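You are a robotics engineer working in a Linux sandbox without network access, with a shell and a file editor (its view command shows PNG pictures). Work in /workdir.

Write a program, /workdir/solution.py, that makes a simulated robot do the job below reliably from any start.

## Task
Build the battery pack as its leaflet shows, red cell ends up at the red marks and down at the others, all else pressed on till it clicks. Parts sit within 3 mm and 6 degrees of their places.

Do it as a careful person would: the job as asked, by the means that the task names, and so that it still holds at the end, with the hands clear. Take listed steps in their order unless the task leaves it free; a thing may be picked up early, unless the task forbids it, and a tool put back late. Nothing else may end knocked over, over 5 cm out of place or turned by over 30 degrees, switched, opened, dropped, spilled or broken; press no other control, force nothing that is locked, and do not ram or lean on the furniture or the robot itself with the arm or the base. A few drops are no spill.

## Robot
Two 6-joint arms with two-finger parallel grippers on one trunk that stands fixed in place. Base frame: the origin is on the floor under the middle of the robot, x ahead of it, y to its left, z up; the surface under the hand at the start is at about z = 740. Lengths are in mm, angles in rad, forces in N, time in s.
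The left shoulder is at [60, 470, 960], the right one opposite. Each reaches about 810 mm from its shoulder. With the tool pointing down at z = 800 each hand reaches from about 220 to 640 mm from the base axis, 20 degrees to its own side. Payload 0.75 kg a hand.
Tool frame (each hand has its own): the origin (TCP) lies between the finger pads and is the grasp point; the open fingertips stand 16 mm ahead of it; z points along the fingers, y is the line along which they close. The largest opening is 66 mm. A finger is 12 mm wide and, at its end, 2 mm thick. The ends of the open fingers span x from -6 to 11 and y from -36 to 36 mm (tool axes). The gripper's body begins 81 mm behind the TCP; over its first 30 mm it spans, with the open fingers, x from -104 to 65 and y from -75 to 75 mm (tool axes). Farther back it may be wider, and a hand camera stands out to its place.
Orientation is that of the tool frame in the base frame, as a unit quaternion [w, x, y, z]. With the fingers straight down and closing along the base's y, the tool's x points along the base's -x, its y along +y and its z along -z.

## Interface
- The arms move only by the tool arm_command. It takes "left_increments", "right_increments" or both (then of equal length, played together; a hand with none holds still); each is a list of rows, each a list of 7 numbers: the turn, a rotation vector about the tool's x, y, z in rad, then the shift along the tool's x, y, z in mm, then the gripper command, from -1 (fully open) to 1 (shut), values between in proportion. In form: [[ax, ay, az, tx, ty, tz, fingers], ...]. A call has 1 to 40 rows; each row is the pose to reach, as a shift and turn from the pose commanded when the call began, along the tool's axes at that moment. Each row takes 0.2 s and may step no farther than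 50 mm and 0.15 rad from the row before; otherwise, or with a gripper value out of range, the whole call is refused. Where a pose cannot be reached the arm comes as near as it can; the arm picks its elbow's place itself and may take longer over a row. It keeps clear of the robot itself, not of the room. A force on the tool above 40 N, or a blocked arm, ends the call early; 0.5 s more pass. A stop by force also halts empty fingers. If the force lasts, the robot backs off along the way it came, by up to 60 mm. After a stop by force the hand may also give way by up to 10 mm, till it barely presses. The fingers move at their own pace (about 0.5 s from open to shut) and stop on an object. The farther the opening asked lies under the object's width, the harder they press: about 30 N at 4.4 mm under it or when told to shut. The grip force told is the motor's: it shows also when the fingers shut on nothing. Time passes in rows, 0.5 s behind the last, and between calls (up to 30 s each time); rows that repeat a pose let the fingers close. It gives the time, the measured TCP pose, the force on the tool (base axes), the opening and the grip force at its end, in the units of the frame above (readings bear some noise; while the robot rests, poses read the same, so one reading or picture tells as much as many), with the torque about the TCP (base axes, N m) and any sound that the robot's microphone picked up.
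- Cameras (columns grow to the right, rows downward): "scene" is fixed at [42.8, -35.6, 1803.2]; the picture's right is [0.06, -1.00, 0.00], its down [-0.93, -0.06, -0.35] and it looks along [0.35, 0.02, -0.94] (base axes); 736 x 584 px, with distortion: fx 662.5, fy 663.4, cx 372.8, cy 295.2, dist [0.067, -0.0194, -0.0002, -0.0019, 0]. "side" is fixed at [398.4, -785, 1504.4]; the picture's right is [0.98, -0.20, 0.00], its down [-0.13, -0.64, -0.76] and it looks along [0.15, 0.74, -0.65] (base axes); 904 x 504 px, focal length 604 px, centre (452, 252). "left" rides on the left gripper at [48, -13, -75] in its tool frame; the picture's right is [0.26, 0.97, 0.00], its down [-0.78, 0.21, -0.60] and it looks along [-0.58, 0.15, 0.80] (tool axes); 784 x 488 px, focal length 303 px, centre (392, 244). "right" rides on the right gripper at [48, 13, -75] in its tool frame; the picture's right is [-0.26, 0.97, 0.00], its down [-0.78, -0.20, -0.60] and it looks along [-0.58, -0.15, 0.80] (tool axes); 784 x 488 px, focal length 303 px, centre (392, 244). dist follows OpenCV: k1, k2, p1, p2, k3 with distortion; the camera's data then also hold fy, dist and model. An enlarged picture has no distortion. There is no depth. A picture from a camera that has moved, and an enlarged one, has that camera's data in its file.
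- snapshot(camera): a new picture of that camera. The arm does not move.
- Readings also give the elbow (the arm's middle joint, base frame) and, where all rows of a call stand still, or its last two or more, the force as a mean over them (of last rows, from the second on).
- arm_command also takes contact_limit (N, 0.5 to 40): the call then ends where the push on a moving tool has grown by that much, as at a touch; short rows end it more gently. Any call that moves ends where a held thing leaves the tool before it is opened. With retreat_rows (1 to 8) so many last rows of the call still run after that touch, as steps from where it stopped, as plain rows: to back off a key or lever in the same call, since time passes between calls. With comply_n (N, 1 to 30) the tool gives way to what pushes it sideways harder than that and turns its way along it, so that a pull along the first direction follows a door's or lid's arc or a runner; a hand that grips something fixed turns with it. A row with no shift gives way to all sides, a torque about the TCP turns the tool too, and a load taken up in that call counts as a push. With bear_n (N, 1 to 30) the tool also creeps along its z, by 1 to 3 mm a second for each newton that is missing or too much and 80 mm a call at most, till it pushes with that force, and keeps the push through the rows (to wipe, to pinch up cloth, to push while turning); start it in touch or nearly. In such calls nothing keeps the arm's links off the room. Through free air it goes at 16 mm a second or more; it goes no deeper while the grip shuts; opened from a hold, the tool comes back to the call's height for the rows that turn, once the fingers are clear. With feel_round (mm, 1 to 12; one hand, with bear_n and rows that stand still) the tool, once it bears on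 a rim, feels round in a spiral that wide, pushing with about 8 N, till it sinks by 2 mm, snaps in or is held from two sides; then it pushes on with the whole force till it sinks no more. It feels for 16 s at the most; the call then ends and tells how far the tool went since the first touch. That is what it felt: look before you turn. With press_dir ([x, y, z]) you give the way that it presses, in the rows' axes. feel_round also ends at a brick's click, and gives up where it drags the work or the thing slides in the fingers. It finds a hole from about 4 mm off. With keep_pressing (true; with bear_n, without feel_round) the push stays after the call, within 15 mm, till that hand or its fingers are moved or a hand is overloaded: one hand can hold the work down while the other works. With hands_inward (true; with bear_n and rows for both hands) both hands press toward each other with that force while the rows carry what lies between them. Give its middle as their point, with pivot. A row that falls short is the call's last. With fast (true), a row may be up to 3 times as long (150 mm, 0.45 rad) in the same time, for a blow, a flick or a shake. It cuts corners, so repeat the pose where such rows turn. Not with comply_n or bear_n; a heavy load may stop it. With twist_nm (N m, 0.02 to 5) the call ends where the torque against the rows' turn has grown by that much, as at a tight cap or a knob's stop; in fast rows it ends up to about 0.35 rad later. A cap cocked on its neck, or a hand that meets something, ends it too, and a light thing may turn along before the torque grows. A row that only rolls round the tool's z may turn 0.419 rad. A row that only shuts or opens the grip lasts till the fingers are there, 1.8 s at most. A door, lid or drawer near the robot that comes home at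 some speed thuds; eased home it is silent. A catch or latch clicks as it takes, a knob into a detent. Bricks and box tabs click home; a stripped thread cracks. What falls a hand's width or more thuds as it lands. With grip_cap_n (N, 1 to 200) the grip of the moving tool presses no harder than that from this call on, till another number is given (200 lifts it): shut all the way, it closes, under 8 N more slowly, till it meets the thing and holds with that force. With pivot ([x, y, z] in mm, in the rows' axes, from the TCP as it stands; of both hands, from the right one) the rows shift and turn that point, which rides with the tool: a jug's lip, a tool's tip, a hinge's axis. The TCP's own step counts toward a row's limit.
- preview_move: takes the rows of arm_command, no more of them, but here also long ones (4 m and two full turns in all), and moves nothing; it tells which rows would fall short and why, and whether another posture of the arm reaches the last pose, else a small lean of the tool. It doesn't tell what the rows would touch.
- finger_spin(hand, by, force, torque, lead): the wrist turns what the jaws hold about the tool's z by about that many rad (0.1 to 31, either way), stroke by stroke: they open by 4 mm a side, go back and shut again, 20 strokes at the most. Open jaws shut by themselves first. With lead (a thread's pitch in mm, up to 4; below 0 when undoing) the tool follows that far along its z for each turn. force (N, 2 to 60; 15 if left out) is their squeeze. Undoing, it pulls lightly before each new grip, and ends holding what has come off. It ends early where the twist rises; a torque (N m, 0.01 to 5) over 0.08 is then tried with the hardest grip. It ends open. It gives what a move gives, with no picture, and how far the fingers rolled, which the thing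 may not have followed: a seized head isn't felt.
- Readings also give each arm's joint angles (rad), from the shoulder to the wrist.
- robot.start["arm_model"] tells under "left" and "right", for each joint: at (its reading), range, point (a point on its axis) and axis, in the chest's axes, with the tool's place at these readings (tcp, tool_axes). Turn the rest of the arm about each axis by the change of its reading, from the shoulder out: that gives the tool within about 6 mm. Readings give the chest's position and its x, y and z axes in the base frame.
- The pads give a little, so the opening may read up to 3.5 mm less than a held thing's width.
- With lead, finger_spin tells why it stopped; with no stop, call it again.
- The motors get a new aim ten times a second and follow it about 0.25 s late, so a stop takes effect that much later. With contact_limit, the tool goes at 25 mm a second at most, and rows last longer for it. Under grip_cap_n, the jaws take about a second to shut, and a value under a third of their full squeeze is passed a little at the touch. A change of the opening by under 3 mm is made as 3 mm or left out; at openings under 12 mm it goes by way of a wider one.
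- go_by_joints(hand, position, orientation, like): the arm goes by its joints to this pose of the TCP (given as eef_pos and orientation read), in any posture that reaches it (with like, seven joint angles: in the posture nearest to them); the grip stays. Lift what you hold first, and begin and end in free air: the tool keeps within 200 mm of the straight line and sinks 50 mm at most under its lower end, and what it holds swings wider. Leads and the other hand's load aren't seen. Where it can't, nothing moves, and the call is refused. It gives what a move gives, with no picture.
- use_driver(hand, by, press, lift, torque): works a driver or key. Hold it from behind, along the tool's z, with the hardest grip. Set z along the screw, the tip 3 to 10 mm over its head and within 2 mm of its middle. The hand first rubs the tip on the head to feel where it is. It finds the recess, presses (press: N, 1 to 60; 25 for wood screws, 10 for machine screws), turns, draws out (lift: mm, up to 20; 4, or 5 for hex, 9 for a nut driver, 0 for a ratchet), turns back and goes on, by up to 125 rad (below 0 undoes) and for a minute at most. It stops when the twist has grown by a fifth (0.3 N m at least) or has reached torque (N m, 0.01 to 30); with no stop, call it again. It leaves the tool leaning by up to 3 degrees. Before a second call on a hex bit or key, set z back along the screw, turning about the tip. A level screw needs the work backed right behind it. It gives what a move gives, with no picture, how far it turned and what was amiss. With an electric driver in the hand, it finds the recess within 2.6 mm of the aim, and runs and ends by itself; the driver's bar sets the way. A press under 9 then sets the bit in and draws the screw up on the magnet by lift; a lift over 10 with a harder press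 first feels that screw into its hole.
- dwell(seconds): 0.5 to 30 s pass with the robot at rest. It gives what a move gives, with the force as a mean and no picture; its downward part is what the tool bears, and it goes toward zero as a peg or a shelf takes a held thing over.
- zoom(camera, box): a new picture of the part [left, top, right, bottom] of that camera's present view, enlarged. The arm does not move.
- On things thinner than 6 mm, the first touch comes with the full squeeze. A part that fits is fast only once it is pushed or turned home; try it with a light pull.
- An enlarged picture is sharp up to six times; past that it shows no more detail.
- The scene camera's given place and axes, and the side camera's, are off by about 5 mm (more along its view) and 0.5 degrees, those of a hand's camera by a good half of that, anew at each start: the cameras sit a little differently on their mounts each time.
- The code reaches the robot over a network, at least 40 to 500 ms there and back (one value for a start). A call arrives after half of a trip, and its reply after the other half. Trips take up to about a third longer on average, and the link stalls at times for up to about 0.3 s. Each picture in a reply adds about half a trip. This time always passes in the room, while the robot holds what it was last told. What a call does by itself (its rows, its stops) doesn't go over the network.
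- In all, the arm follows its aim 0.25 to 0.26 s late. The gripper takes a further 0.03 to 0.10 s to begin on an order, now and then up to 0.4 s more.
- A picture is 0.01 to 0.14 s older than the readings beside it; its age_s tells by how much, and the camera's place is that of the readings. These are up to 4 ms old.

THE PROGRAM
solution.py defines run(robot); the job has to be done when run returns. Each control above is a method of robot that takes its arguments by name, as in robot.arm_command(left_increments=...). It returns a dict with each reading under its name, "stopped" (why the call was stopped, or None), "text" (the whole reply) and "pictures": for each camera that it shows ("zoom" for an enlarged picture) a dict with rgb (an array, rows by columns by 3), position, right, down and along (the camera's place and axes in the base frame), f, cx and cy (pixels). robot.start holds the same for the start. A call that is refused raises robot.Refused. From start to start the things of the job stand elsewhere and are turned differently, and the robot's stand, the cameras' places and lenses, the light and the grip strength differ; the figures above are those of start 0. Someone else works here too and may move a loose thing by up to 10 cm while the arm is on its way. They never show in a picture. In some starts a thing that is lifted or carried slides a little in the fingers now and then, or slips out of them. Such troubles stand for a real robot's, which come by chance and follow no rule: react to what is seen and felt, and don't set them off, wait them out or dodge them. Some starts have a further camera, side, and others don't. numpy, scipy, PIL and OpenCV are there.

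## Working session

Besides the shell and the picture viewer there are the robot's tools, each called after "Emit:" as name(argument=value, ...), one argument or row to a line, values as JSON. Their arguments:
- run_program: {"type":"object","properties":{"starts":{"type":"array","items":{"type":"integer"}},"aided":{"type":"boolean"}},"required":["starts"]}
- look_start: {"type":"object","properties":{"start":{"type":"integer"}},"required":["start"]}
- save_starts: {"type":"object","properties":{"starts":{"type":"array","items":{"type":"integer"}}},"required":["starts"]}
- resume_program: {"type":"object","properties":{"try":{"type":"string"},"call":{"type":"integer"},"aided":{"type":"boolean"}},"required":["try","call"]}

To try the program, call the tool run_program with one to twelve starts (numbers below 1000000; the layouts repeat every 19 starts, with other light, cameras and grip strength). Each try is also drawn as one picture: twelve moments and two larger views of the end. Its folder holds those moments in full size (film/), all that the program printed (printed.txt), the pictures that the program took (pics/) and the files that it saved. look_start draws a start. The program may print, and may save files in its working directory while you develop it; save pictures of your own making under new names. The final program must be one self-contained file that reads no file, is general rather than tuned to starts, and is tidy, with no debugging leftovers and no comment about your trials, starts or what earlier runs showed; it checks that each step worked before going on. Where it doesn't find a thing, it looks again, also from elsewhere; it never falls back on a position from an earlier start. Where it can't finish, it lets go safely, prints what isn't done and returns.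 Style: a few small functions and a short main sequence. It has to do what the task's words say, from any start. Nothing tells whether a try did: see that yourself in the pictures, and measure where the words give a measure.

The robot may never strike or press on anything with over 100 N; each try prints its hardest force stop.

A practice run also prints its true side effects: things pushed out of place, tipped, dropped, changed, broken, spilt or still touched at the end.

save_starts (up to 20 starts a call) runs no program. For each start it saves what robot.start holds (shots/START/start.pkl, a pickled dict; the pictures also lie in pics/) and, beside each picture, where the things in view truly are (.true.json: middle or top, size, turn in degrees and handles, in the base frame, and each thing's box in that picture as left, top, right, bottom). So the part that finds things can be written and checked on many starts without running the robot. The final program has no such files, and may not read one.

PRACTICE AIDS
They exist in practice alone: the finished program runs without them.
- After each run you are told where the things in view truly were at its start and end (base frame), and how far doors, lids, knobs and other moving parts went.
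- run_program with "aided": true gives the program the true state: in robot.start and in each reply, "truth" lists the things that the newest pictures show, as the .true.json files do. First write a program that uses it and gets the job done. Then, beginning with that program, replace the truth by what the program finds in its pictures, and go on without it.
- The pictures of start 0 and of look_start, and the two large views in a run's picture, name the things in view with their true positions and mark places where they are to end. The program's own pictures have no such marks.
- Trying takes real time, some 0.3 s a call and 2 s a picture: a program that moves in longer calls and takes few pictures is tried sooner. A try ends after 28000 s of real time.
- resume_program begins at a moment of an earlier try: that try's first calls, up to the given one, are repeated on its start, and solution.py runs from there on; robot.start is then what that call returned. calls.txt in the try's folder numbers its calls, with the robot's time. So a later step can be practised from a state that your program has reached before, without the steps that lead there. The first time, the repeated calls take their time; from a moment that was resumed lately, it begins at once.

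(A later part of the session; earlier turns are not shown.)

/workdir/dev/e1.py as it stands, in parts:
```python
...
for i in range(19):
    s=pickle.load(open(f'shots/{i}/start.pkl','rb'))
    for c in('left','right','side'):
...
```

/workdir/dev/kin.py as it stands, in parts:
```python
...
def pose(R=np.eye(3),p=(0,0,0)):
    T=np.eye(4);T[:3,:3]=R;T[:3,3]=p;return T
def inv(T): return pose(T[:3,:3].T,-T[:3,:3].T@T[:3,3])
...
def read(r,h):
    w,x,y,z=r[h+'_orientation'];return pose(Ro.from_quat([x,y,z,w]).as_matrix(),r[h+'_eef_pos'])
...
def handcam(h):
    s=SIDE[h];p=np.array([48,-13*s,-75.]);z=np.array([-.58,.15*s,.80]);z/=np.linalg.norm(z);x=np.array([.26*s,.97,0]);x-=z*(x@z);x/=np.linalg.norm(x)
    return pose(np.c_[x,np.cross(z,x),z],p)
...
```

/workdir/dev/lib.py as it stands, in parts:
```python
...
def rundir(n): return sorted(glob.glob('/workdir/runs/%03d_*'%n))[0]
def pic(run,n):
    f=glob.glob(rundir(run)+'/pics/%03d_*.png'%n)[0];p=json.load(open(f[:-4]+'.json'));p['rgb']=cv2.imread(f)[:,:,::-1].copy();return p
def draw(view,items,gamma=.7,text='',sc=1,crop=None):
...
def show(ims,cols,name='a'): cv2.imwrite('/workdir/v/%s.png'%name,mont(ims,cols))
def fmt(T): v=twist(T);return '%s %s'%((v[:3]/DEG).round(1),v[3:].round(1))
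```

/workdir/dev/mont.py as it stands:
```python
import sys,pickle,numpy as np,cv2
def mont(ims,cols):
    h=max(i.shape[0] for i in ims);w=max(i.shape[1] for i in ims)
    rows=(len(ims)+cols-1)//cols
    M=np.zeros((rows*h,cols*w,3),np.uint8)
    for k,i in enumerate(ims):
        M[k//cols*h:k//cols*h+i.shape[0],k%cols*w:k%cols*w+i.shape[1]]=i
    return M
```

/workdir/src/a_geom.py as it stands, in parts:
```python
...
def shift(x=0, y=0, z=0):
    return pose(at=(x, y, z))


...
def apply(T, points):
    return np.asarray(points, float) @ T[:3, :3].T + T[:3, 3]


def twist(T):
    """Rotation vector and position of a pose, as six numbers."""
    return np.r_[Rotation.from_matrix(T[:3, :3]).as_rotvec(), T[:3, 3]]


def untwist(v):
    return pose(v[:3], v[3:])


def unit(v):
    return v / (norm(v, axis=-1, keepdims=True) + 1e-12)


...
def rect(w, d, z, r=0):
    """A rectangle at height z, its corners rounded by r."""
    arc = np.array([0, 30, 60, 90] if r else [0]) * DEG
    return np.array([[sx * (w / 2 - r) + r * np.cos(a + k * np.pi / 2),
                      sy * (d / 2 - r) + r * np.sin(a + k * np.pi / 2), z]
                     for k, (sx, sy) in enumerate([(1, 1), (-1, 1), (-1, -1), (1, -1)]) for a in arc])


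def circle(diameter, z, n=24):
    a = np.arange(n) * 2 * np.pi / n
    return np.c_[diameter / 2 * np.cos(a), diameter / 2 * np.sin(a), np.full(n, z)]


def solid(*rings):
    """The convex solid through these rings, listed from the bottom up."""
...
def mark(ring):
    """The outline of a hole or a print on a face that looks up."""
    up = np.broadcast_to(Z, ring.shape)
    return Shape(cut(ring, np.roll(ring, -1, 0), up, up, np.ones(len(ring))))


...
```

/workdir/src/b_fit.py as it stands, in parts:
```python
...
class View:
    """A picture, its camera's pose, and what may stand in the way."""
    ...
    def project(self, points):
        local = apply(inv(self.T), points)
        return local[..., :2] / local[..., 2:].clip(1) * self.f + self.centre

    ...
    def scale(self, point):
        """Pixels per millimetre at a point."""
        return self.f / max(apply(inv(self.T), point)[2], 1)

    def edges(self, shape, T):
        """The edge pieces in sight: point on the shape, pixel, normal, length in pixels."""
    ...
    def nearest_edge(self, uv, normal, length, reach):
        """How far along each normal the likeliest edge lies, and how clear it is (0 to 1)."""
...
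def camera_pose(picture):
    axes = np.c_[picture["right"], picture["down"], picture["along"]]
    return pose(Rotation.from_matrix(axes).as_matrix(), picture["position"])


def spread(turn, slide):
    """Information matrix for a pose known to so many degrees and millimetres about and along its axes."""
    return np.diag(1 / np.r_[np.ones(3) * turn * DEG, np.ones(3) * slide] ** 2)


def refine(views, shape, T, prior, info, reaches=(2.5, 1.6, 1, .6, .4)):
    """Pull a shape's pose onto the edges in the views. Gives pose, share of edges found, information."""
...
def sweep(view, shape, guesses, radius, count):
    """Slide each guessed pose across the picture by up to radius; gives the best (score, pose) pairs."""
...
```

View /workdir/v/a.png

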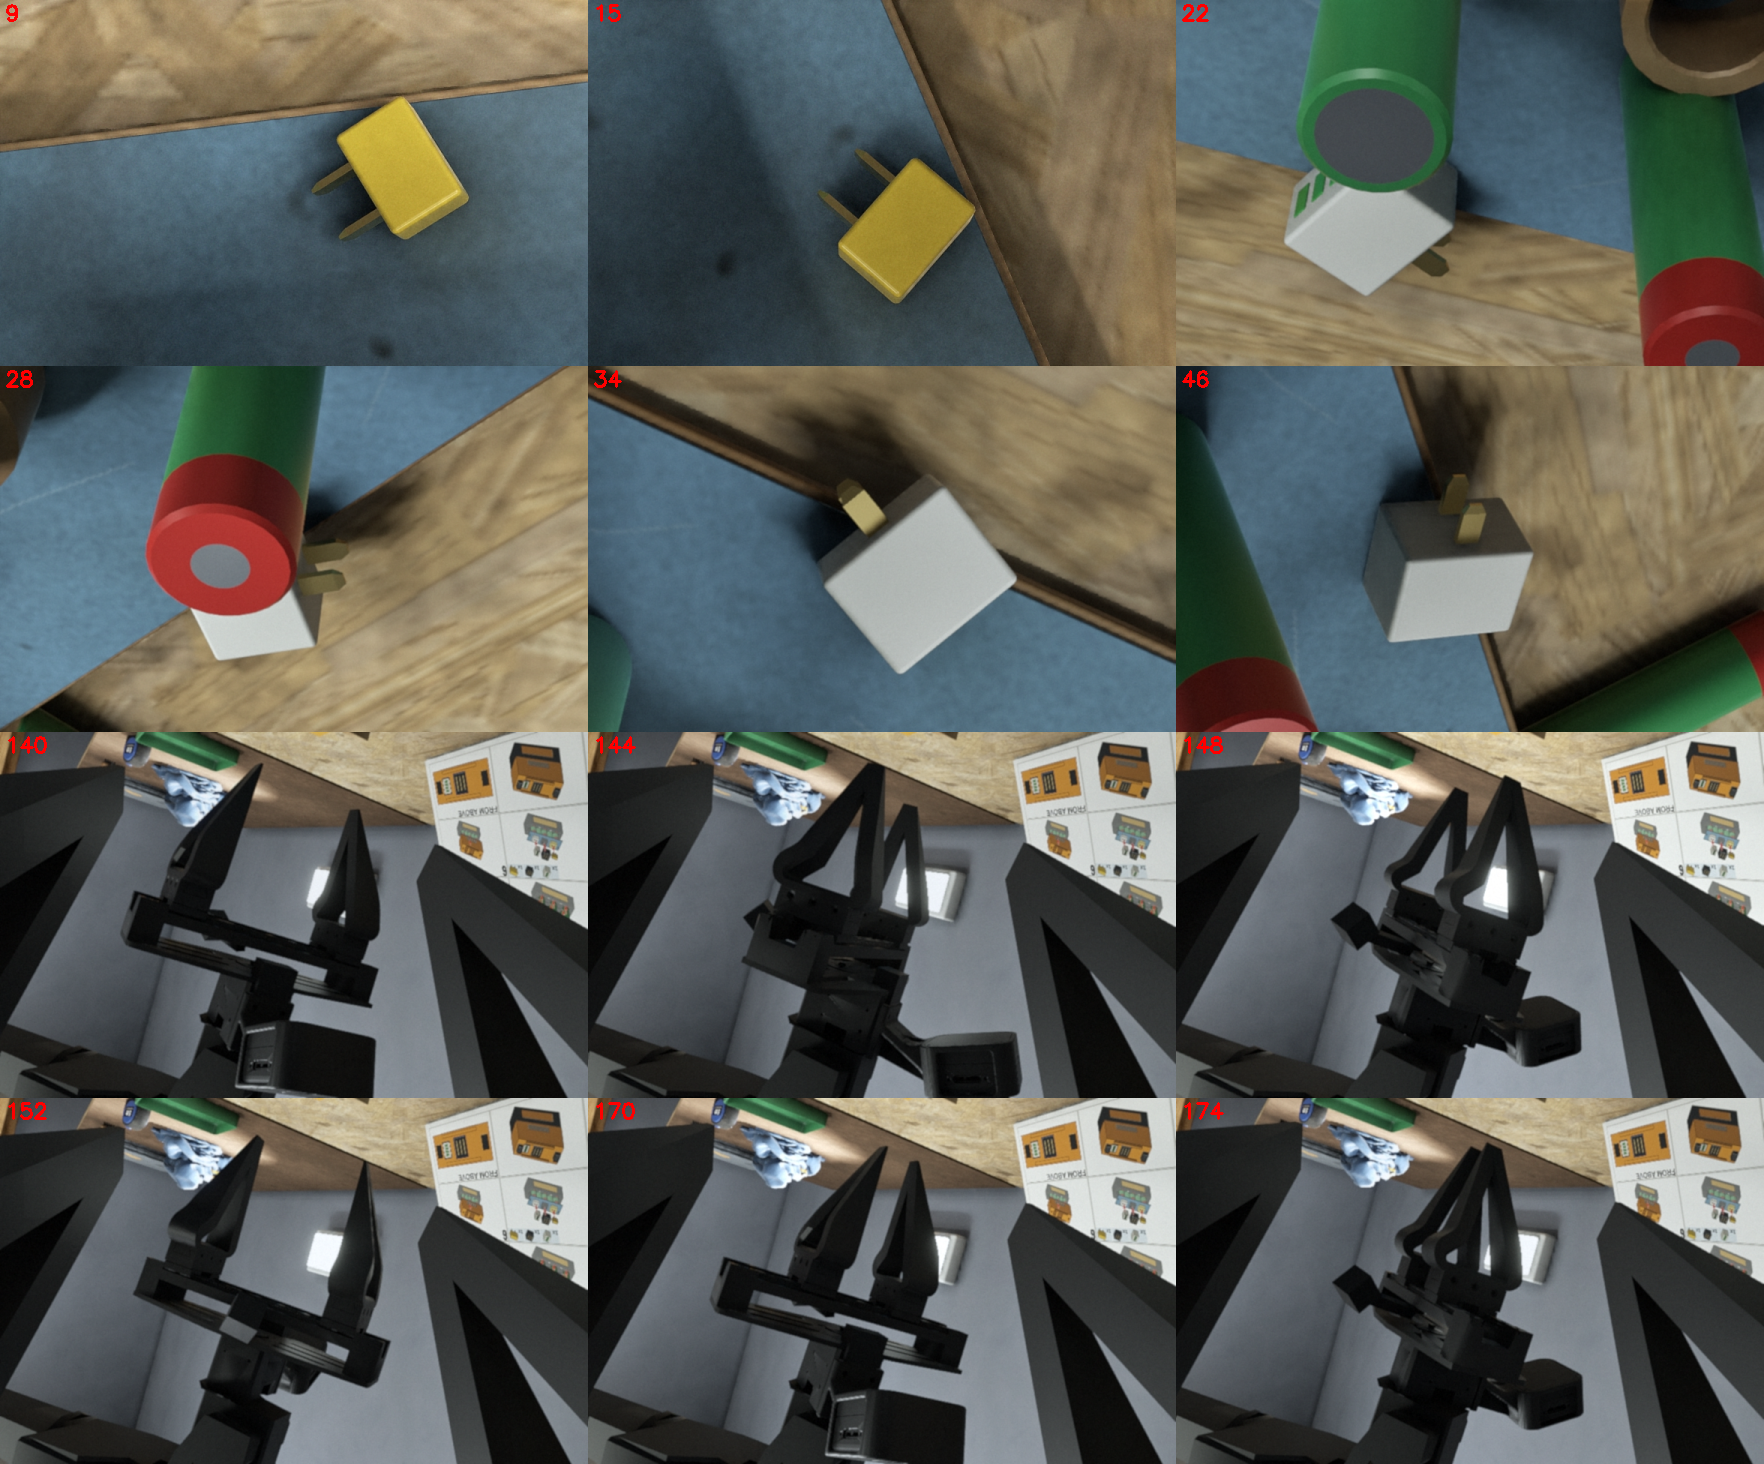

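```bash
cd /workdir; cat > dev/par.py <<'E'
from lib import *
from scipy.optimize import least_squares
import lib
P0=dict(
holder=dict(L=130,W=54,H=40,r=2.5,px=21,py=21,d=19.5,my=23.5,mw=8,mh=5,mz=.2,lw=84,lh=20,lz=22,ly=27.3,ax=-57,ay=10,bx=57,by=-4,pd=8,ph=70,nd=4,nh=74,nt=76.5,nd2=1.5),
board=dict(L=122,W=44,t=1.6,h=12,ax=-57,ay=10,bx=57,by=-4,d=4.6,s=21,sd=21,x0=-33,x2=33,g0=4.4,g1=6,g2=4,w0=3,w1=4,w2=4,l0=7.5,l1=8,l2=6),
lid=dict(L=130,W=54,H=57,x1=0,w1=30,d1=33,x2=33,w2=20,d2=27,xs=53,ws=8,ds=14,rl=84,rw=4,ry=20,rh=60,vw=56,v0=10,v1=19),
fuse=dict(w=19,d=10,h=13,r=.8,g=4.4,bw=1.6,bd=5,l=8),
gauge=dict(w=16,d=24,h=20,r=.8,g=4,bw=2,bd=4,l=8),
block=dict(w=26,d=30,h=21,r=1.2,sp=7,sw=2,sl=24),
button=dict(w=14,d=22,h=9,r=1.2,bw=6,bd=12,l=8,c=1,cl=2),
cell=dict(d=18.2,h=65,c=.8,red=9,d0=14,d1=7))
FRONT=pose(X*np.pi/2)
def blade(p): return solid(rect(p['bw']*.4,p['bd']*.55,-p['l']),rect(p['bw'],p['bd'],-p['l']+2),rect(p['bw'],p['bd'],0))
def build(n,p):
    g=type('P',(),p)
    if n=='holder':
        post=rod((g.pd,g.H),(g.pd,g.ph))+rod((g.nd,g.ph),(g.nd,g.nh),(g.nd2,g.nt),n=12)
        return box(g.L,g.W,0,g.H,g.r)+row(mark(circle(g.d,g.H)),*[(i*g.px,j*g.py) for i in range(-2,3) for j in(-.5,.5)])+row(mark(rect(g.mw,g.mh,g.H+g.mz)),*[(i*g.px,-g.my) for i in range(-2,3)])+mark(rect(g.lw,g.lh,g.ly)).at(shift(z=g.lz)@FRONT)+row(post,(g.ax,g.ay),(g.bx,g.by))
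    if n=='board':
        s=box(g.L,g.W,0,g.t)+row(mark(circle(g.d,g.t,12)),(g.ax,g.ay),(g.bx,g.by))
        for x,a,w,l in((g.x0,g.g0,g.w0,g.l0),(0,g.g1,g.w1,g.l1),(g.x2,g.g2,g.w2,g.l2)): s+=(box(g.s,g.sd,g.t,g.h)+row(mark(rect(w,l,g.h)),(-a,),(a,))).at(shift(x))
        return s
    if n=='lid':
        return box(g.L,g.W,0,g.H)+row(mark(rect(g.w1,g.d1,g.H)),(g.x1,))+row(mark(rect(g.w2,g.d2,g.H)),(g.x2,))+row(mark(rect(g.ws,g.ds,g.H)),(g.xs,),(-g.xs,))+row(box(g.rl,g.rw,g.H,g.rh),(0,g.ry),(0,-g.ry))
    if n in('fuse','gauge'): return box(g.w,g.d,0,g.h,g.r)+row(blade(p),(g.g,),(-g.g,))
    if n=='block': return box(g.w,g.d,0,g.h,g.r)+row(mark(rect(g.sw,g.sl,g.h)),(-g.sp,),(0,),(g.sp,))
    if n=='button': return box(g.w,g.d,0,g.h,g.r)+solid(rect(g.bw-2*g.c,g.bd-2*g.c,-g.l),rect(g.bw,g.bd,-g.l+g.cl),rect(g.bw,g.bd,0))
    if n=='cell': return rod((g.d-2*g.c,-g.h/2),(g.d,g.c-g.h/2),(g.d,g.h/2-g.c),(g.d-2*g.c,g.h/2))+mark(circle(g.d1,g.h/2))
def place(x,y,z,yaw,lie=None):
    T=pose(Z*yaw*DEG,(x,y,z));return T if lie is None else T@pose(lie*np.pi/2)
W0=dict(holder=place(514,-28,751,-90),board=place(466,-220,761,-90),lid=place(467,-336,751,4),block=place(313,50,759,7))
VIEWS=dict(holder=[(4,n) for n in(105,112,119,126,133,140,147)]+[(5,n) for n in (94,100,106)]+[(2,11)],
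 board=[(4,n) for n in(18,25,33,40,47,55,62)],lid=[(4,n) for n in(70,77,84,91,98)],
 block=[(4,154),(4,161),(5,76),(5,82),(5,88)],button=[(4,154),(4,161),(5,76),(5,82),(5,88)],fuse=[(5,9),(5,15),(4,140),(4,105)],gauge=[(5,n) for n in(22,34,40,46)])
def locate(v,shape,Ts,rad=40):
    c=sweep(v,shape,Ts,rad,6)
    r=[refine([v],shape,T,T,spread(6,20),(4,3,2.5,2,1.6,1,.6,.4)) for _,T in c]
    return max(r,key=lambda x:x[1])
if __name__=='__main__':
    st={}
    for n in ('holder','board','lid'):
        s=build(n,P0[n]);ims=[]
        for r,k in VIEWS[n]:
            v=View(pic(r,k));T,q,_=locate(v,s,[W0[n]@pose(Z*a*DEG) for a in(-4,-2,0,2,4)]);st[n,r,k]=T
            print(n,k,fmt(T),round(q,2));ims.append(draw(v,[(s,T)],text=str(k),sc=.6))
        show(ims,4,n)
    pickle.dump(st,open('dev/st.pkl','wb'))
E
time python3 dev/par.py
```

```text
holder 105 [ -1.4   3.4 -92.1] [515.3 -34.9 750. ] 0.47
holder 112 [ -2.4   2.2 -93. ] [513.1 -43.  751.5] 0.43
holder 119 [ -1.6   3.4 -92.5] [509.7 -27.4 756.5] 0.67
holder 126 [ -0.7   3.1 -94. ] [507.5 -39.4 749.4] 0.58
holder 133 [ -0.8   4.5 -91.3] [505.8 -36.2 755.7] 0.64
holder 140 [ -3.8   3.6 -93.6] [511.5 -48.8 748.3] 0.47
holder 147 [  1.    2.5 -94.4] [513.9 -42.2 747.8] 0.57
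holder 94 [  1.9  -1.1 -91. ] [506.5 -43.  762.4] 0.47
holder 100 [  1.7  -2.5 -92.7] [507.4 -40.5 754.7] 0.57
holder 106 [  5.3  -3.4 -89.3] [520.9 -33.6 749.2] 0.63
holder 11 [ -2.9   2.3 -92.4] [507.3 -46.9 746.8] 0.52
board 18 [ -2.7   3.4 -93.6] [ 465.2 -224.2  759. ] 0.56
board 25 [ -4.6   2.3 -94.7] [ 462.1 -229.7  760.8] 0.61
board 33 [ -1.9   3.7 -93.4] [ 463.8 -217.5  762.1] 0.62
board 40 [ -1.    1.9 -94.5] [ 459.6 -230.5  756.2] 0.65
board 47 [ -1.3   4.4 -91.9] [ 459.7 -221.7  762.8] 0.64
board 55 [ -4.5   2.4 -94.7] [ 462.4 -230.   760.6] 0.62
board 62 [ -0.    4.6 -93.4] [ 461.  -214.5  764.9] 0.69
lid 70 [-1.   4.1 -0.2] [ 458.2 -341.6  749.7] 0.47
lid 77 [2.4 2.8 0.1] [ 463.  -326.3  750.7] 0.43
lid 84 [0.3 3.6 0.1] [ 454.2 -343.4  751.3] 0.42
lid 91 [-8.3  4.4  1.6] [ 456.2 -340.7  748.1] 0.4
lid 98 [1.  2.6 0.5] [ 453.3 -342.7  748. ] 0.47
real	0m5.271s
user	0m5.342s
sys	0m0.104s
```

View /workdir/v/holder.png

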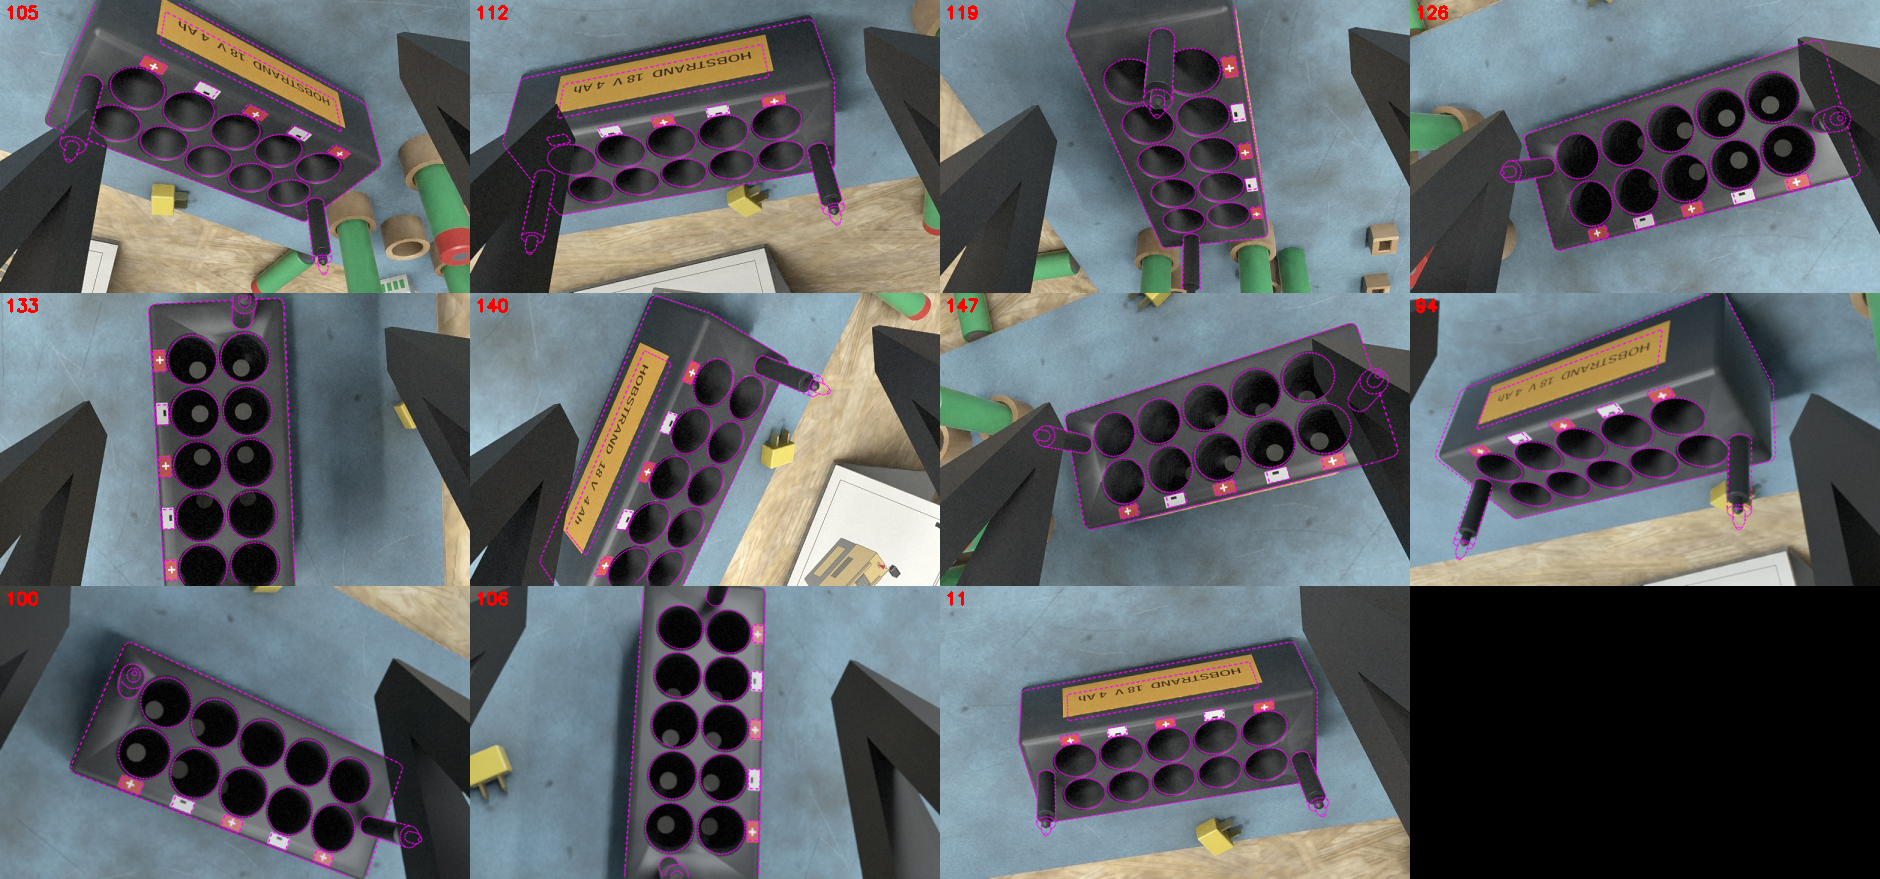

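```bash
cd /workdir; python3 - <<'E'
import sys;sys.path.insert(0,'dev')
from lib import *
import kin
L=pickle.load(open(rundir(5)+'/log.pkl','rb'))
ims=[]
for n,w in((117,66),(126,20.1),(127,20.1),(134,0),(121,49.9),(124,32.9)):
    p=pic(5,n);v=View(p,kin.handcam('right'));im=draw(v,[],gamma=.45,text=str(n))
    for s in(-1,1):
        for x in(-10,0,10):
            for z in(16,0,-16,-32):
                u=v.project([x,s*w/2,z]).astype(int);cv2.circle(im,tuple(u),2,(0,0,255) if x==0 else (0,255,0) if x>0 else (255,0,0),-1)
    ims.append(im)
show(ims,2)
for h,n in(('right',0),('left',0)):
    s=pickle.load(open('shots/0/start.pkl','rb'));print((inv(kin.read(s,h))@camera_pose(s['pictures'][h])).round(3).tolist())
E
```

```text
[[-0.256, -0.776, -0.576, 49.402], [0.967, -0.206, -0.152, 12.89], [-0.001, -0.596, 0.803, -75.368], [0.0, 0.0, 0.0, 1.0]]
[[0.257, -0.776, -0.576, 48.311], [0.966, 0.204, 0.156, -11.984], [-0.003, -0.596, 0.803, -75.818], [0.0, 0.0, 0.0, 1.0]]
```

View /workdir/v/a.png

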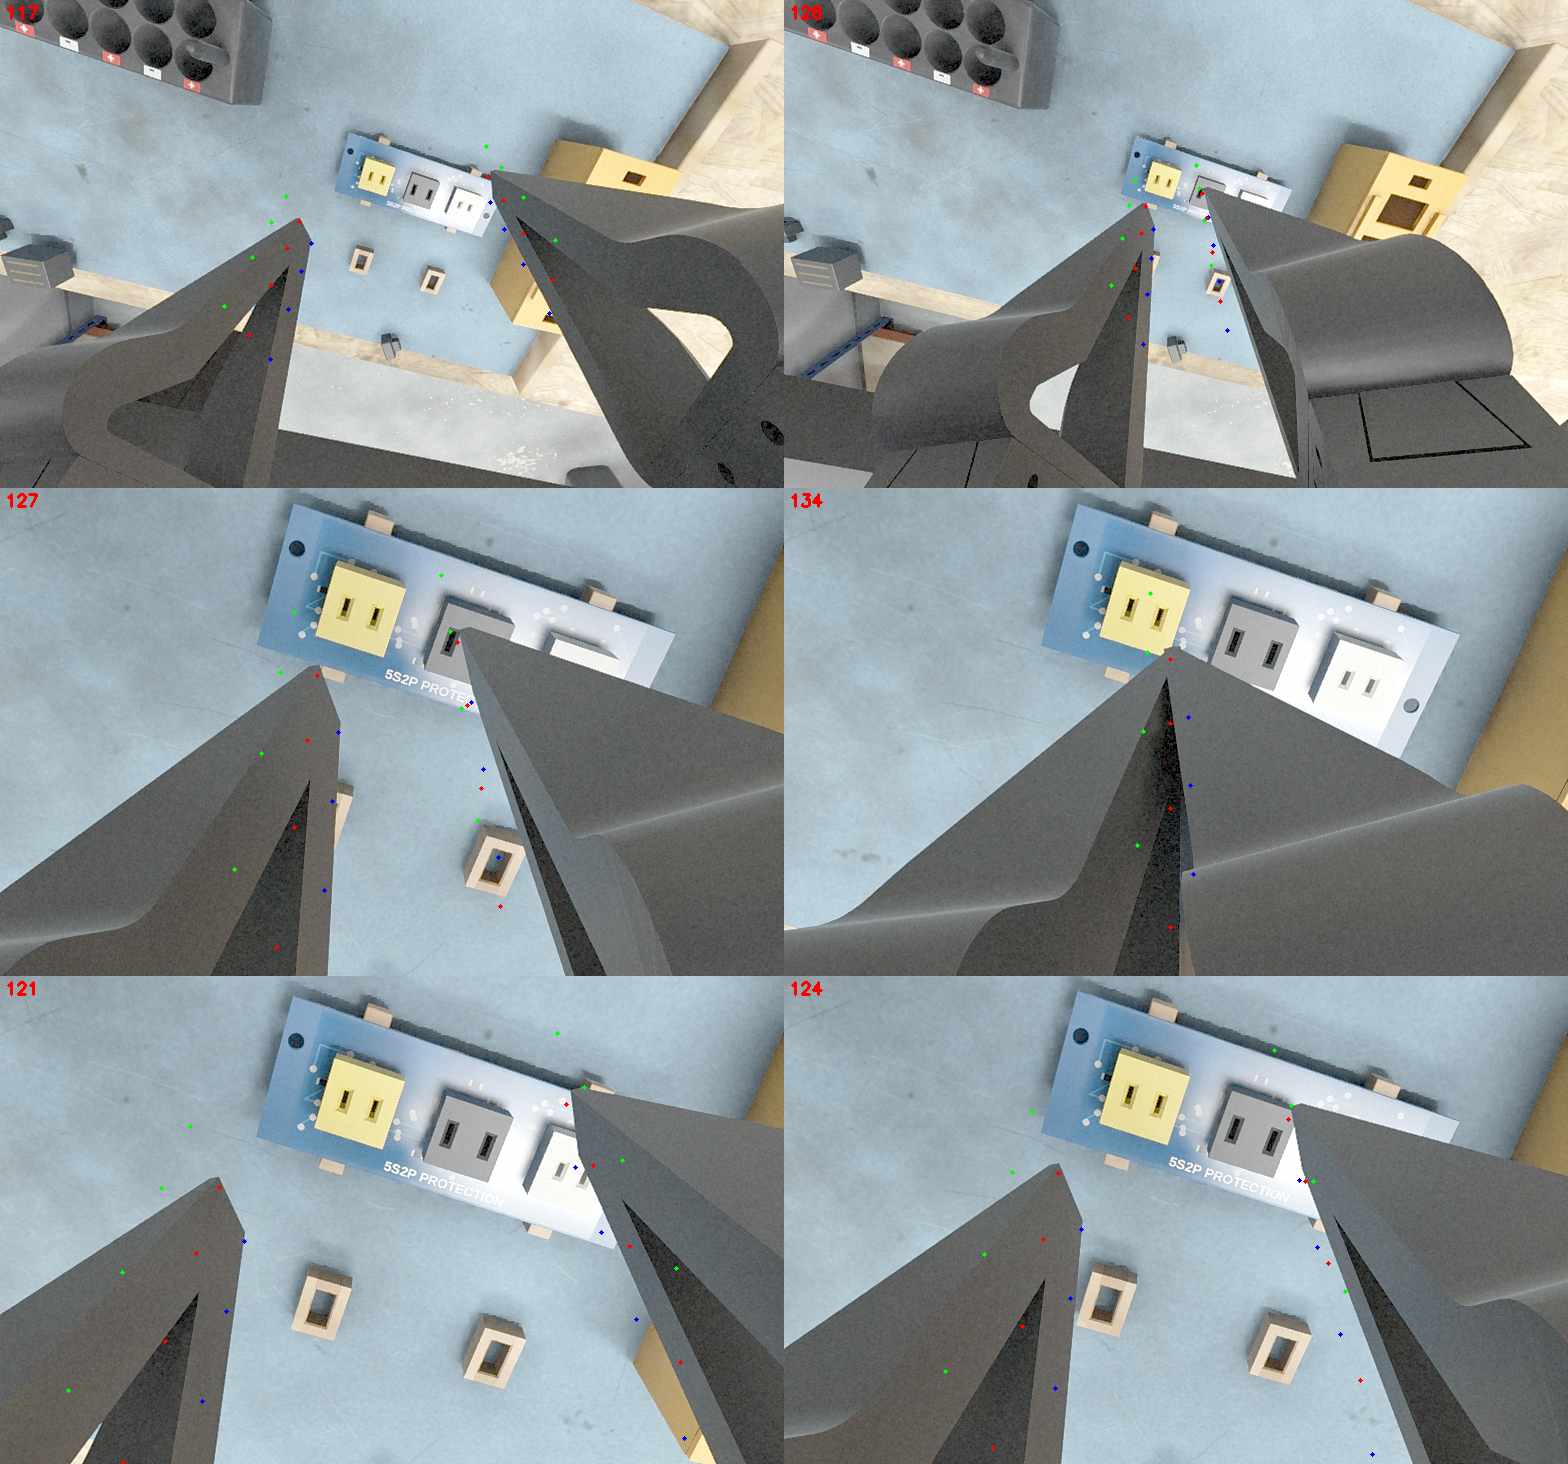

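```bash
cd /workdir; cat > dev/opt.py <<'E'
from par import *
import kin
from scipy.spatial import cKDTree
COUNTS=None;POS=0
def cut2(a,b,n1,n2,crisp):
    global POS
    length=norm(b-a,axis=1)
    if POS>=len(COUNTS): COUNTS.append(np.ceil(length/2.513).astype(int))
    count=COUNTS[POS];POS+=1
    i=np.repeat(np.arange(len(a)),count);t=np.concatenate([(np.arange(n)+.5)/n for n in count])[:,None]
    return np.c_[a[i]+t*(b-a)[i],unit(b-a)[i],n1[i],n2[i],length[i]/count[i],crisp[i]]
lib.cut=cut2
def frozen(f,reset=False):
    global POS,COUNTS
    if reset: COUNTS=[]
    POS=0;return f()
def optimise(make,p,fixed,items,reaches=(4,3,2.5,2,1.5,1,.7,.5),psig=3,prior=None):
    """items: list of dict(view,arg,key); poses dict by key"""
    items,poses=items;keys=list(poses);names=[k for k in p if k not in fixed];p=dict(p);p0=dict(p);prior0=dict(poses)
    for reach in reaches:
        frozen(lambda:make(p,items[0]['arg']),True)
        cache={}
        for a in {it['arg'] for it in items}:
            s=frozen(lambda:make(p,a));cache[a]=(s,[(frozen(lambda:make({**p,k:p[k]+1e-3},a)).edges[:,:3]-s.edges[:,:3])/1e-3 for k in names])
        n=len(names)+6*len(keys);H=np.zeros((n,n));g=np.zeros(n);qs=[]
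        for it in items:
            v=it['view'];s,dP=cache[it['arg']];T=poses[it['key']]
            pts,uv,nr,l=v.edges(s,T)
            if len(pts)<5: continue
            idx=cKDTree(s.edges[:,:3]).query(pts)[1];sc=v.scale(apply(T,pts.mean(0)));px=max(reach*sc,2.5)
            off,cl=v.nearest_edge(uv,nr,l,px);loc=inv(v.T)@T;q=apply(loc,pts)
            grad=np.c_[nr,-(nr*q[:,:2]).sum(1)/q[:,2]]*v.f/q[:,2:]@loc[:3,:3]
            J=np.zeros((len(pts),n));k=len(names)+6*keys.index(it['key'])
            J[:,k:k+6]=np.c_[np.cross(pts,grad),grad]
            for j,d in enumerate(dP): J[:,j]=(d[idx]*grad).sum(1)
            w=cl*l/sc/5/(.4+.1*sc)**2/(1+(off/(.5*px))**2)**2
            H+=J.T@(J*w[:,None]);g+=J.T@(off*w);qs.append((cl*l*np.exp(-(off/(.8+.2*sc))**2)).sum()/l.sum())
        m=len(names);H[:m,:m]+=np.eye(m)/psig**2;g[:m]-=np.array([p[k]-p0[k] for k in names])/psig**2
        for i,k in enumerate(keys):
            I=spread(6,20) if prior is None else prior;sl=slice(m+6*i,m+6*i+6);H[sl,sl]+=I;g[sl]-=I@twist(inv(prior0[k])@poses[k])
        x=np.linalg.solve(H,g)
        for j,k in enumerate(names): p[k]+=x[j]
        for i,k in enumerate(keys): poses[k]=poses[k]@untwist(x[m+6*i:m+6*i+6])
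    sd=np.sqrt(np.diag(np.linalg.inv(H)))
    print(' '.join('%s=%.2f(%.2f)'%(k,p[k],sd[j]) for j,k in enumerate(names)));print(np.round(qs,2))
    return p,poses
def fingers(p,w):
    g=type('P',(),p);s=NOTHING
    for sg,x0,x1,x2,x3 in((1,g.a0,g.a1,g.a2,g.a3),(-1,g.b0,g.b1,g.b2,g.b3)):
        def r(xa,xb,ya,yb,z): return rect(xb-xa,yb-ya,z)+[(xa+xb)/2,sg*(w/2+(ya+yb)/2),0]
        s+=solid(r(x2,x3,g.y2,g.y3,-25),r(x0,x1,g.y0,g.y1,g.z))
    s.edges=s.edges[s.edges[:,2]>-24.9] if 0 else s.edges
    return s
if __name__=='__main__':
    p=dict(a0=-9,a1=3,a2=-18,a3=15,b0=-9,b1=3,b2=-18,b3=15,y0=0,y1=2,y2=3,y3=14,z=16)
    items=[];poses={}
    def add(pc,Tc,w,key):
        v=View(pc,Tc);v.size=np.array([784,330 if pc['f']<400 else 420]);items.append(dict(view=v,arg=w,key=key));poses[key]=np.eye(4)
    s0=pickle.load(open('shots/0/start.pkl','rb'));C={h:inv(kin.read(s0,h))@camera_pose(s0['pictures'][h]) for h in kin.SIDE}
    for n,w in((118,66),(121,49.9),(124,32.9),(127,20.1),(131,9.9)): add(pic(5,n),C['right'],w,'r0')
    for n in(70,94,100,140): add(pic(5,n),C['left'],66,'l0')
    for i in range(1,19):
        s=pickle.load(open(f'shots/{i}/start.pkl','rb'))
        for h in kin.SIDE: add(s['pictures'][h],inv(kin.read(s,h))@camera_pose(s['pictures'][h]),66,h[0]+str(i))
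    for it in items[8:]:
        if it['key']=='l0': continue
        sh=frozen(lambda:fingers(p,66),True)
    p,poses=optimise(fingers,p,[],(items,poses),reaches=(6,6,5,5,4,4,3,3,2,2,1.5,1,1,.7,.5),psig=8,prior=spread(.4,2.5))
    for k in list(poses)[:12]: print(k,fmt(poses[k]))
    print(np.std([twist(T) for T in poses.values()],0),np.mean([twist(T) for T in poses.values()],0))
    show([draw(it['view'],[(frozen(lambda:fingers(p,it['arg']),True),poses[it['key']])],gamma=.45,sc=.75) for it in items[0:9:2]+items[9:13]],3)
E
python3 dev/opt.py
```

```text
a0=-9.00(8.00) a1=10.24(0.47) a2=-18.57(0.48) a3=17.53(0.41) b0=-9.00(8.00) b1=9.64(0.47) b2=-19.75(0.50) b3=16.86(0.42) y0=5.70(0.22) y1=4.26(0.23) y2=3.48(0.10) y3=12.27(0.13) z=3.77(0.60)
[0.3  0.31 0.31 0.26 0.26 0.66 0.8  0.46 0.3  0.29 0.31 0.31 0.31 0.3  0.26 0.29 0.31 0.16 0.34 0.31 0.3  0.19 0.3  0.28 0.33 0.18 0.31 0.29 0.12 0.32 0.31 0.23 0.32 0.27 0.28 0.3  0.33 0.25 0.31
 0.33 0.33 0.19 0.15 0.08 0.12]
r0 [ 0.6 -0.8 -0.3] [-5.5 -0.6  7.5]
l0 [-0.5  0.   1.3] [-0.7 -0.7  3.9]
l1 [-0.6 -0.1  1.1] [-0.9  0.1  3.9]
r1 [ 0.5 -0.1 -0.7] [-0.2  0.3  2.2]
l2 [-0.7 -0.   1.5] [ 0.7  0.3 -0.2]
r2 [ 0.4 -0.  -0.8] [-1.8  1.2  3.1]
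l3 [-0.5 -0.2  0.9] [-2.1  3.1  3.3]
r3 [ 0.1  0.  -0.3] [ 1.1 -2.2  3.5]
l4 [-0.4  0.   0.7] [-0.6 -1.   1.7]
r4 [ 0.1 -0.  -0.1] [-0.1 -0.3  1.8]
l5 [ 1.1 -0.  -1.7] [ 0.9 -0.2  1.1]
r5 [-0.1 -0.   0.2] [ 3.5  0.1 -1.9]
[0.01 0.   0.01 2.19 1.4  2.21] [-0.   -0.    0.    0.04 -0.08  1.48]
```

View /workdir/v/a.png

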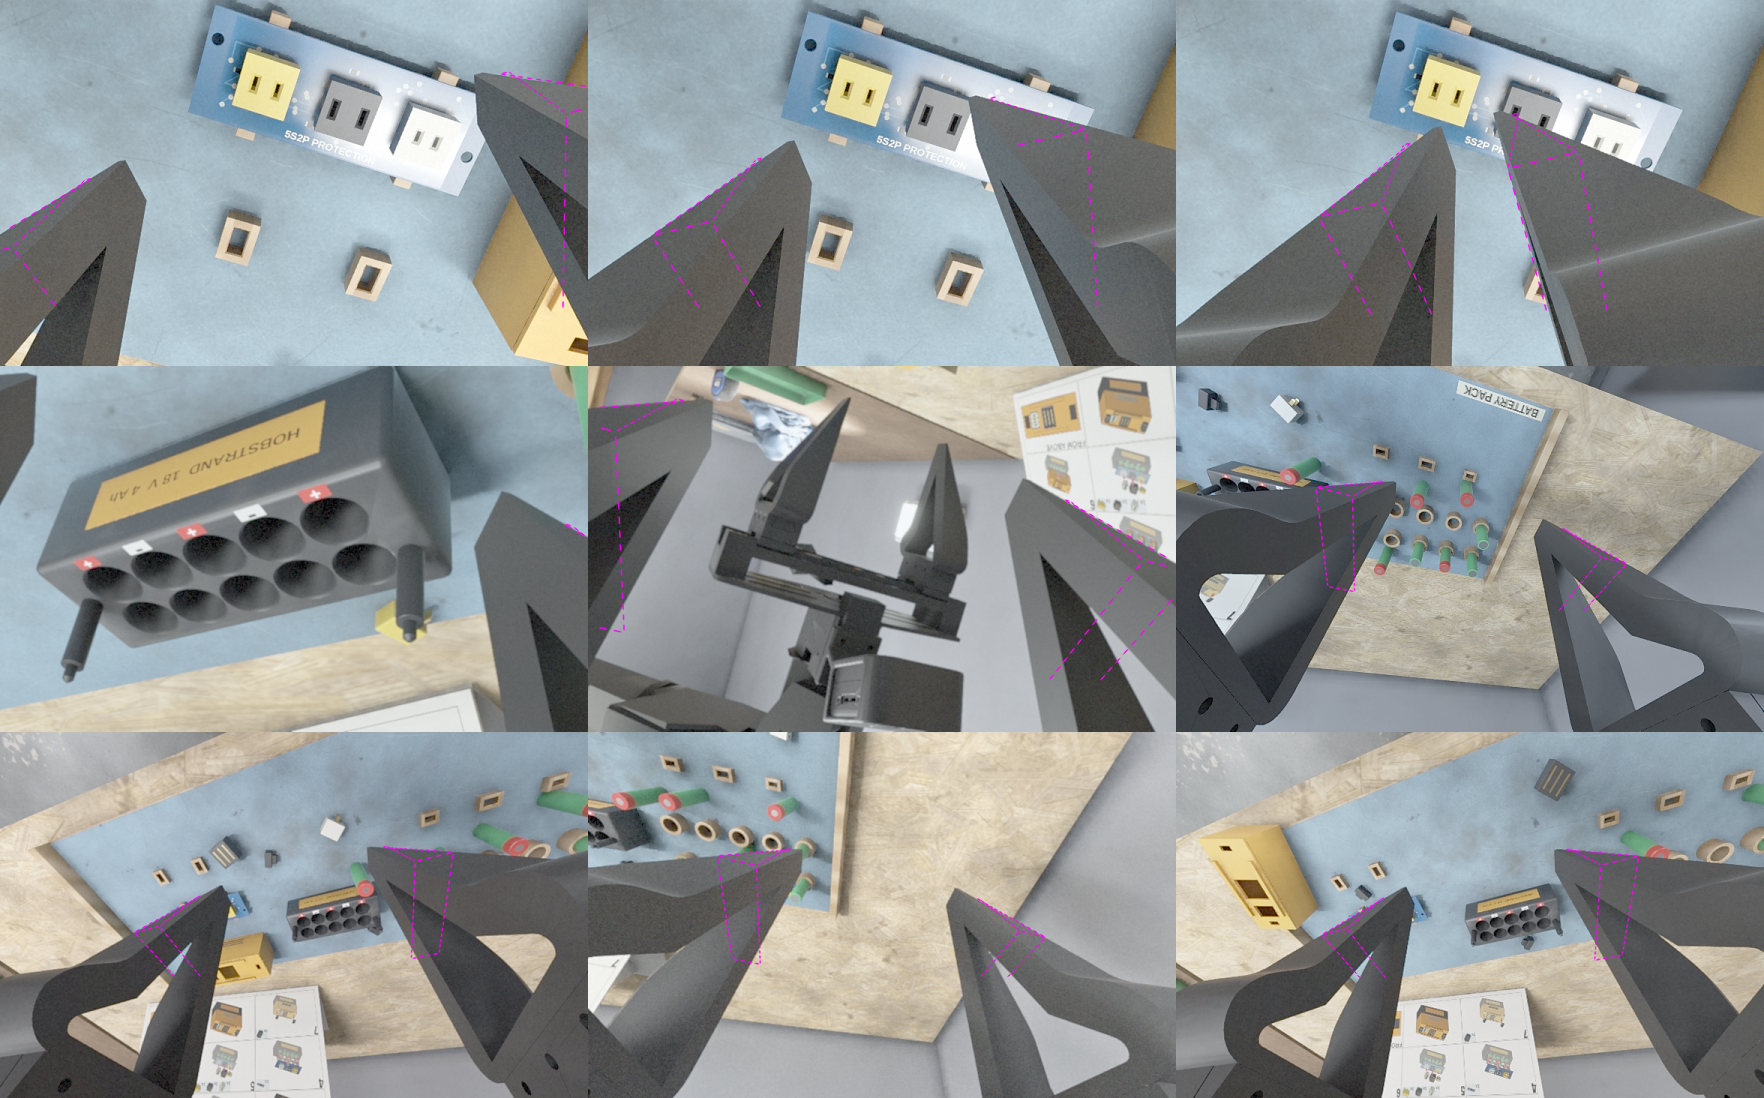

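```bash
cd /workdir; python3 - <<'E'
import re
s=open('dev/opt.py').read()
s=s.replace("s.edges=s.edges[s.edges[:,2]>-24.9] if 0 else s.edges","s.edges[s.edges[:,2]<-24.9,6:12]=0")
s=s.replace("p=dict(a0=-9,a1=3,a2=-18,a3=15,b0=-9,b1=3,b2=-18,b3=15,y0=0,y1=2,y2=3,y3=14,z=16)","p=dict(a0=-4,a1=7,a2=-16,a3=19,b0=-4,b1=7,b2=-16,b3=19,y0=0,y1=1.5,y2=3.5,y3=12,z=16)")
s=s.replace("p,poses=optimise(fingers,p,[],(items,poses),reaches=(6,6,5,5,4,4,3,3,2,2,1.5,1,1,.7,.5),psig=8,prior=spread(.4,2.5))",
"""for k in poses:
        its=[it for it in items if it['key']==k];sh=frozen(lambda:fingers(p,66),True);lib.cut=cut0
        T=sweep(its[0]['view'],sh,[np.eye(4)],8,1)[0][1];lib.cut=cut2;poses[k]=T
    print(np.mean([twist(T) for T in poses.values()],0))
    p,poses=optimise(fingers,p,['y0','z'],(items,poses),reaches=(3,3,3,2,2,2,1.5,1.5,1,1,.7,.5),psig=3,prior=spread(.4,2.5),zero=True)""")
s=s.replace("lib.cut=cut2\ndef frozen","cut0=lib.cut;lib.cut=cut2\ndef frozen").replace("psig=3,prior=None):","psig=3,prior=None,zero=False):").replace("prior0=dict(poses)","prior0={k:np.eye(4) for k in poses} if zero else dict(poses)")
open('dev/opt.py','w').write(s)
E
python3 dev/opt.py
```

```text
[0.   0.   0.   0.61 0.43 0.53]
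a0=-1.03(0.39) a1=9.53(0.38) a2=-35.17(0.61) a3=17.92(0.39) b0=-1.36(0.39) b1=9.54(0.38) b2=-34.55(0.64) b3=17.95(0.39) y1=0.10(0.08) y2=17.71(0.27) y3=17.68(0.27)
[0.7  0.68 0.74 0.69 0.59 0.74 0.88 0.68 0.72 0.78 0.79 0.78 0.77 0.77 0.71 0.79 0.82 0.74 0.79 0.76 0.78 0.78 0.8  0.76 0.81 0.8  0.79 0.79 0.8  0.8  0.78 0.79 0.82 0.76 0.78 0.73 0.82 0.7  0.83
 0.76 0.82 0.75 0.77 0.74 0.79]
r0 [ 0.5 -0.3 -0.2] [-5.4  0.5  0.4]
l0 [-0.2  0.1  0.2] [-2.1 -2.2  0.6]
l1 [-0.1 -0.3  0.2] [-2.2 -1.1  0.3]
r1 [ 0.3 -0.2 -0.6] [-2.4  1.5  1.3]
l2 [-0.1 -0.1  0.2] [-0.5 -1.8 -3.9]
r2 [ 0.  -0.  -0.2] [-3.4  3.7  0.2]
l3 [-0.2 -0.1  0.3] [-3.7  3.   0.5]
r3 [-0.   0.   0.1] [ 1.8 -2.2 -4.3]
l4 [-0.   0.2  0.2] [-0.8 -1.3 -4.9]
r4 [ 0.1 -0.  -0.2] [ 0.7  0.7 -7.9]
l5 [-0.1  0.1  0.3] [0.  1.7 2.9]
r5 [ 0.1 -0.  -0.1] [ 0.4 -0.4  0.7]
[0.   0.   0.   2.66 1.78 3.11] [ 0.    0.    0.   -0.53  0.27 -0.92]
```

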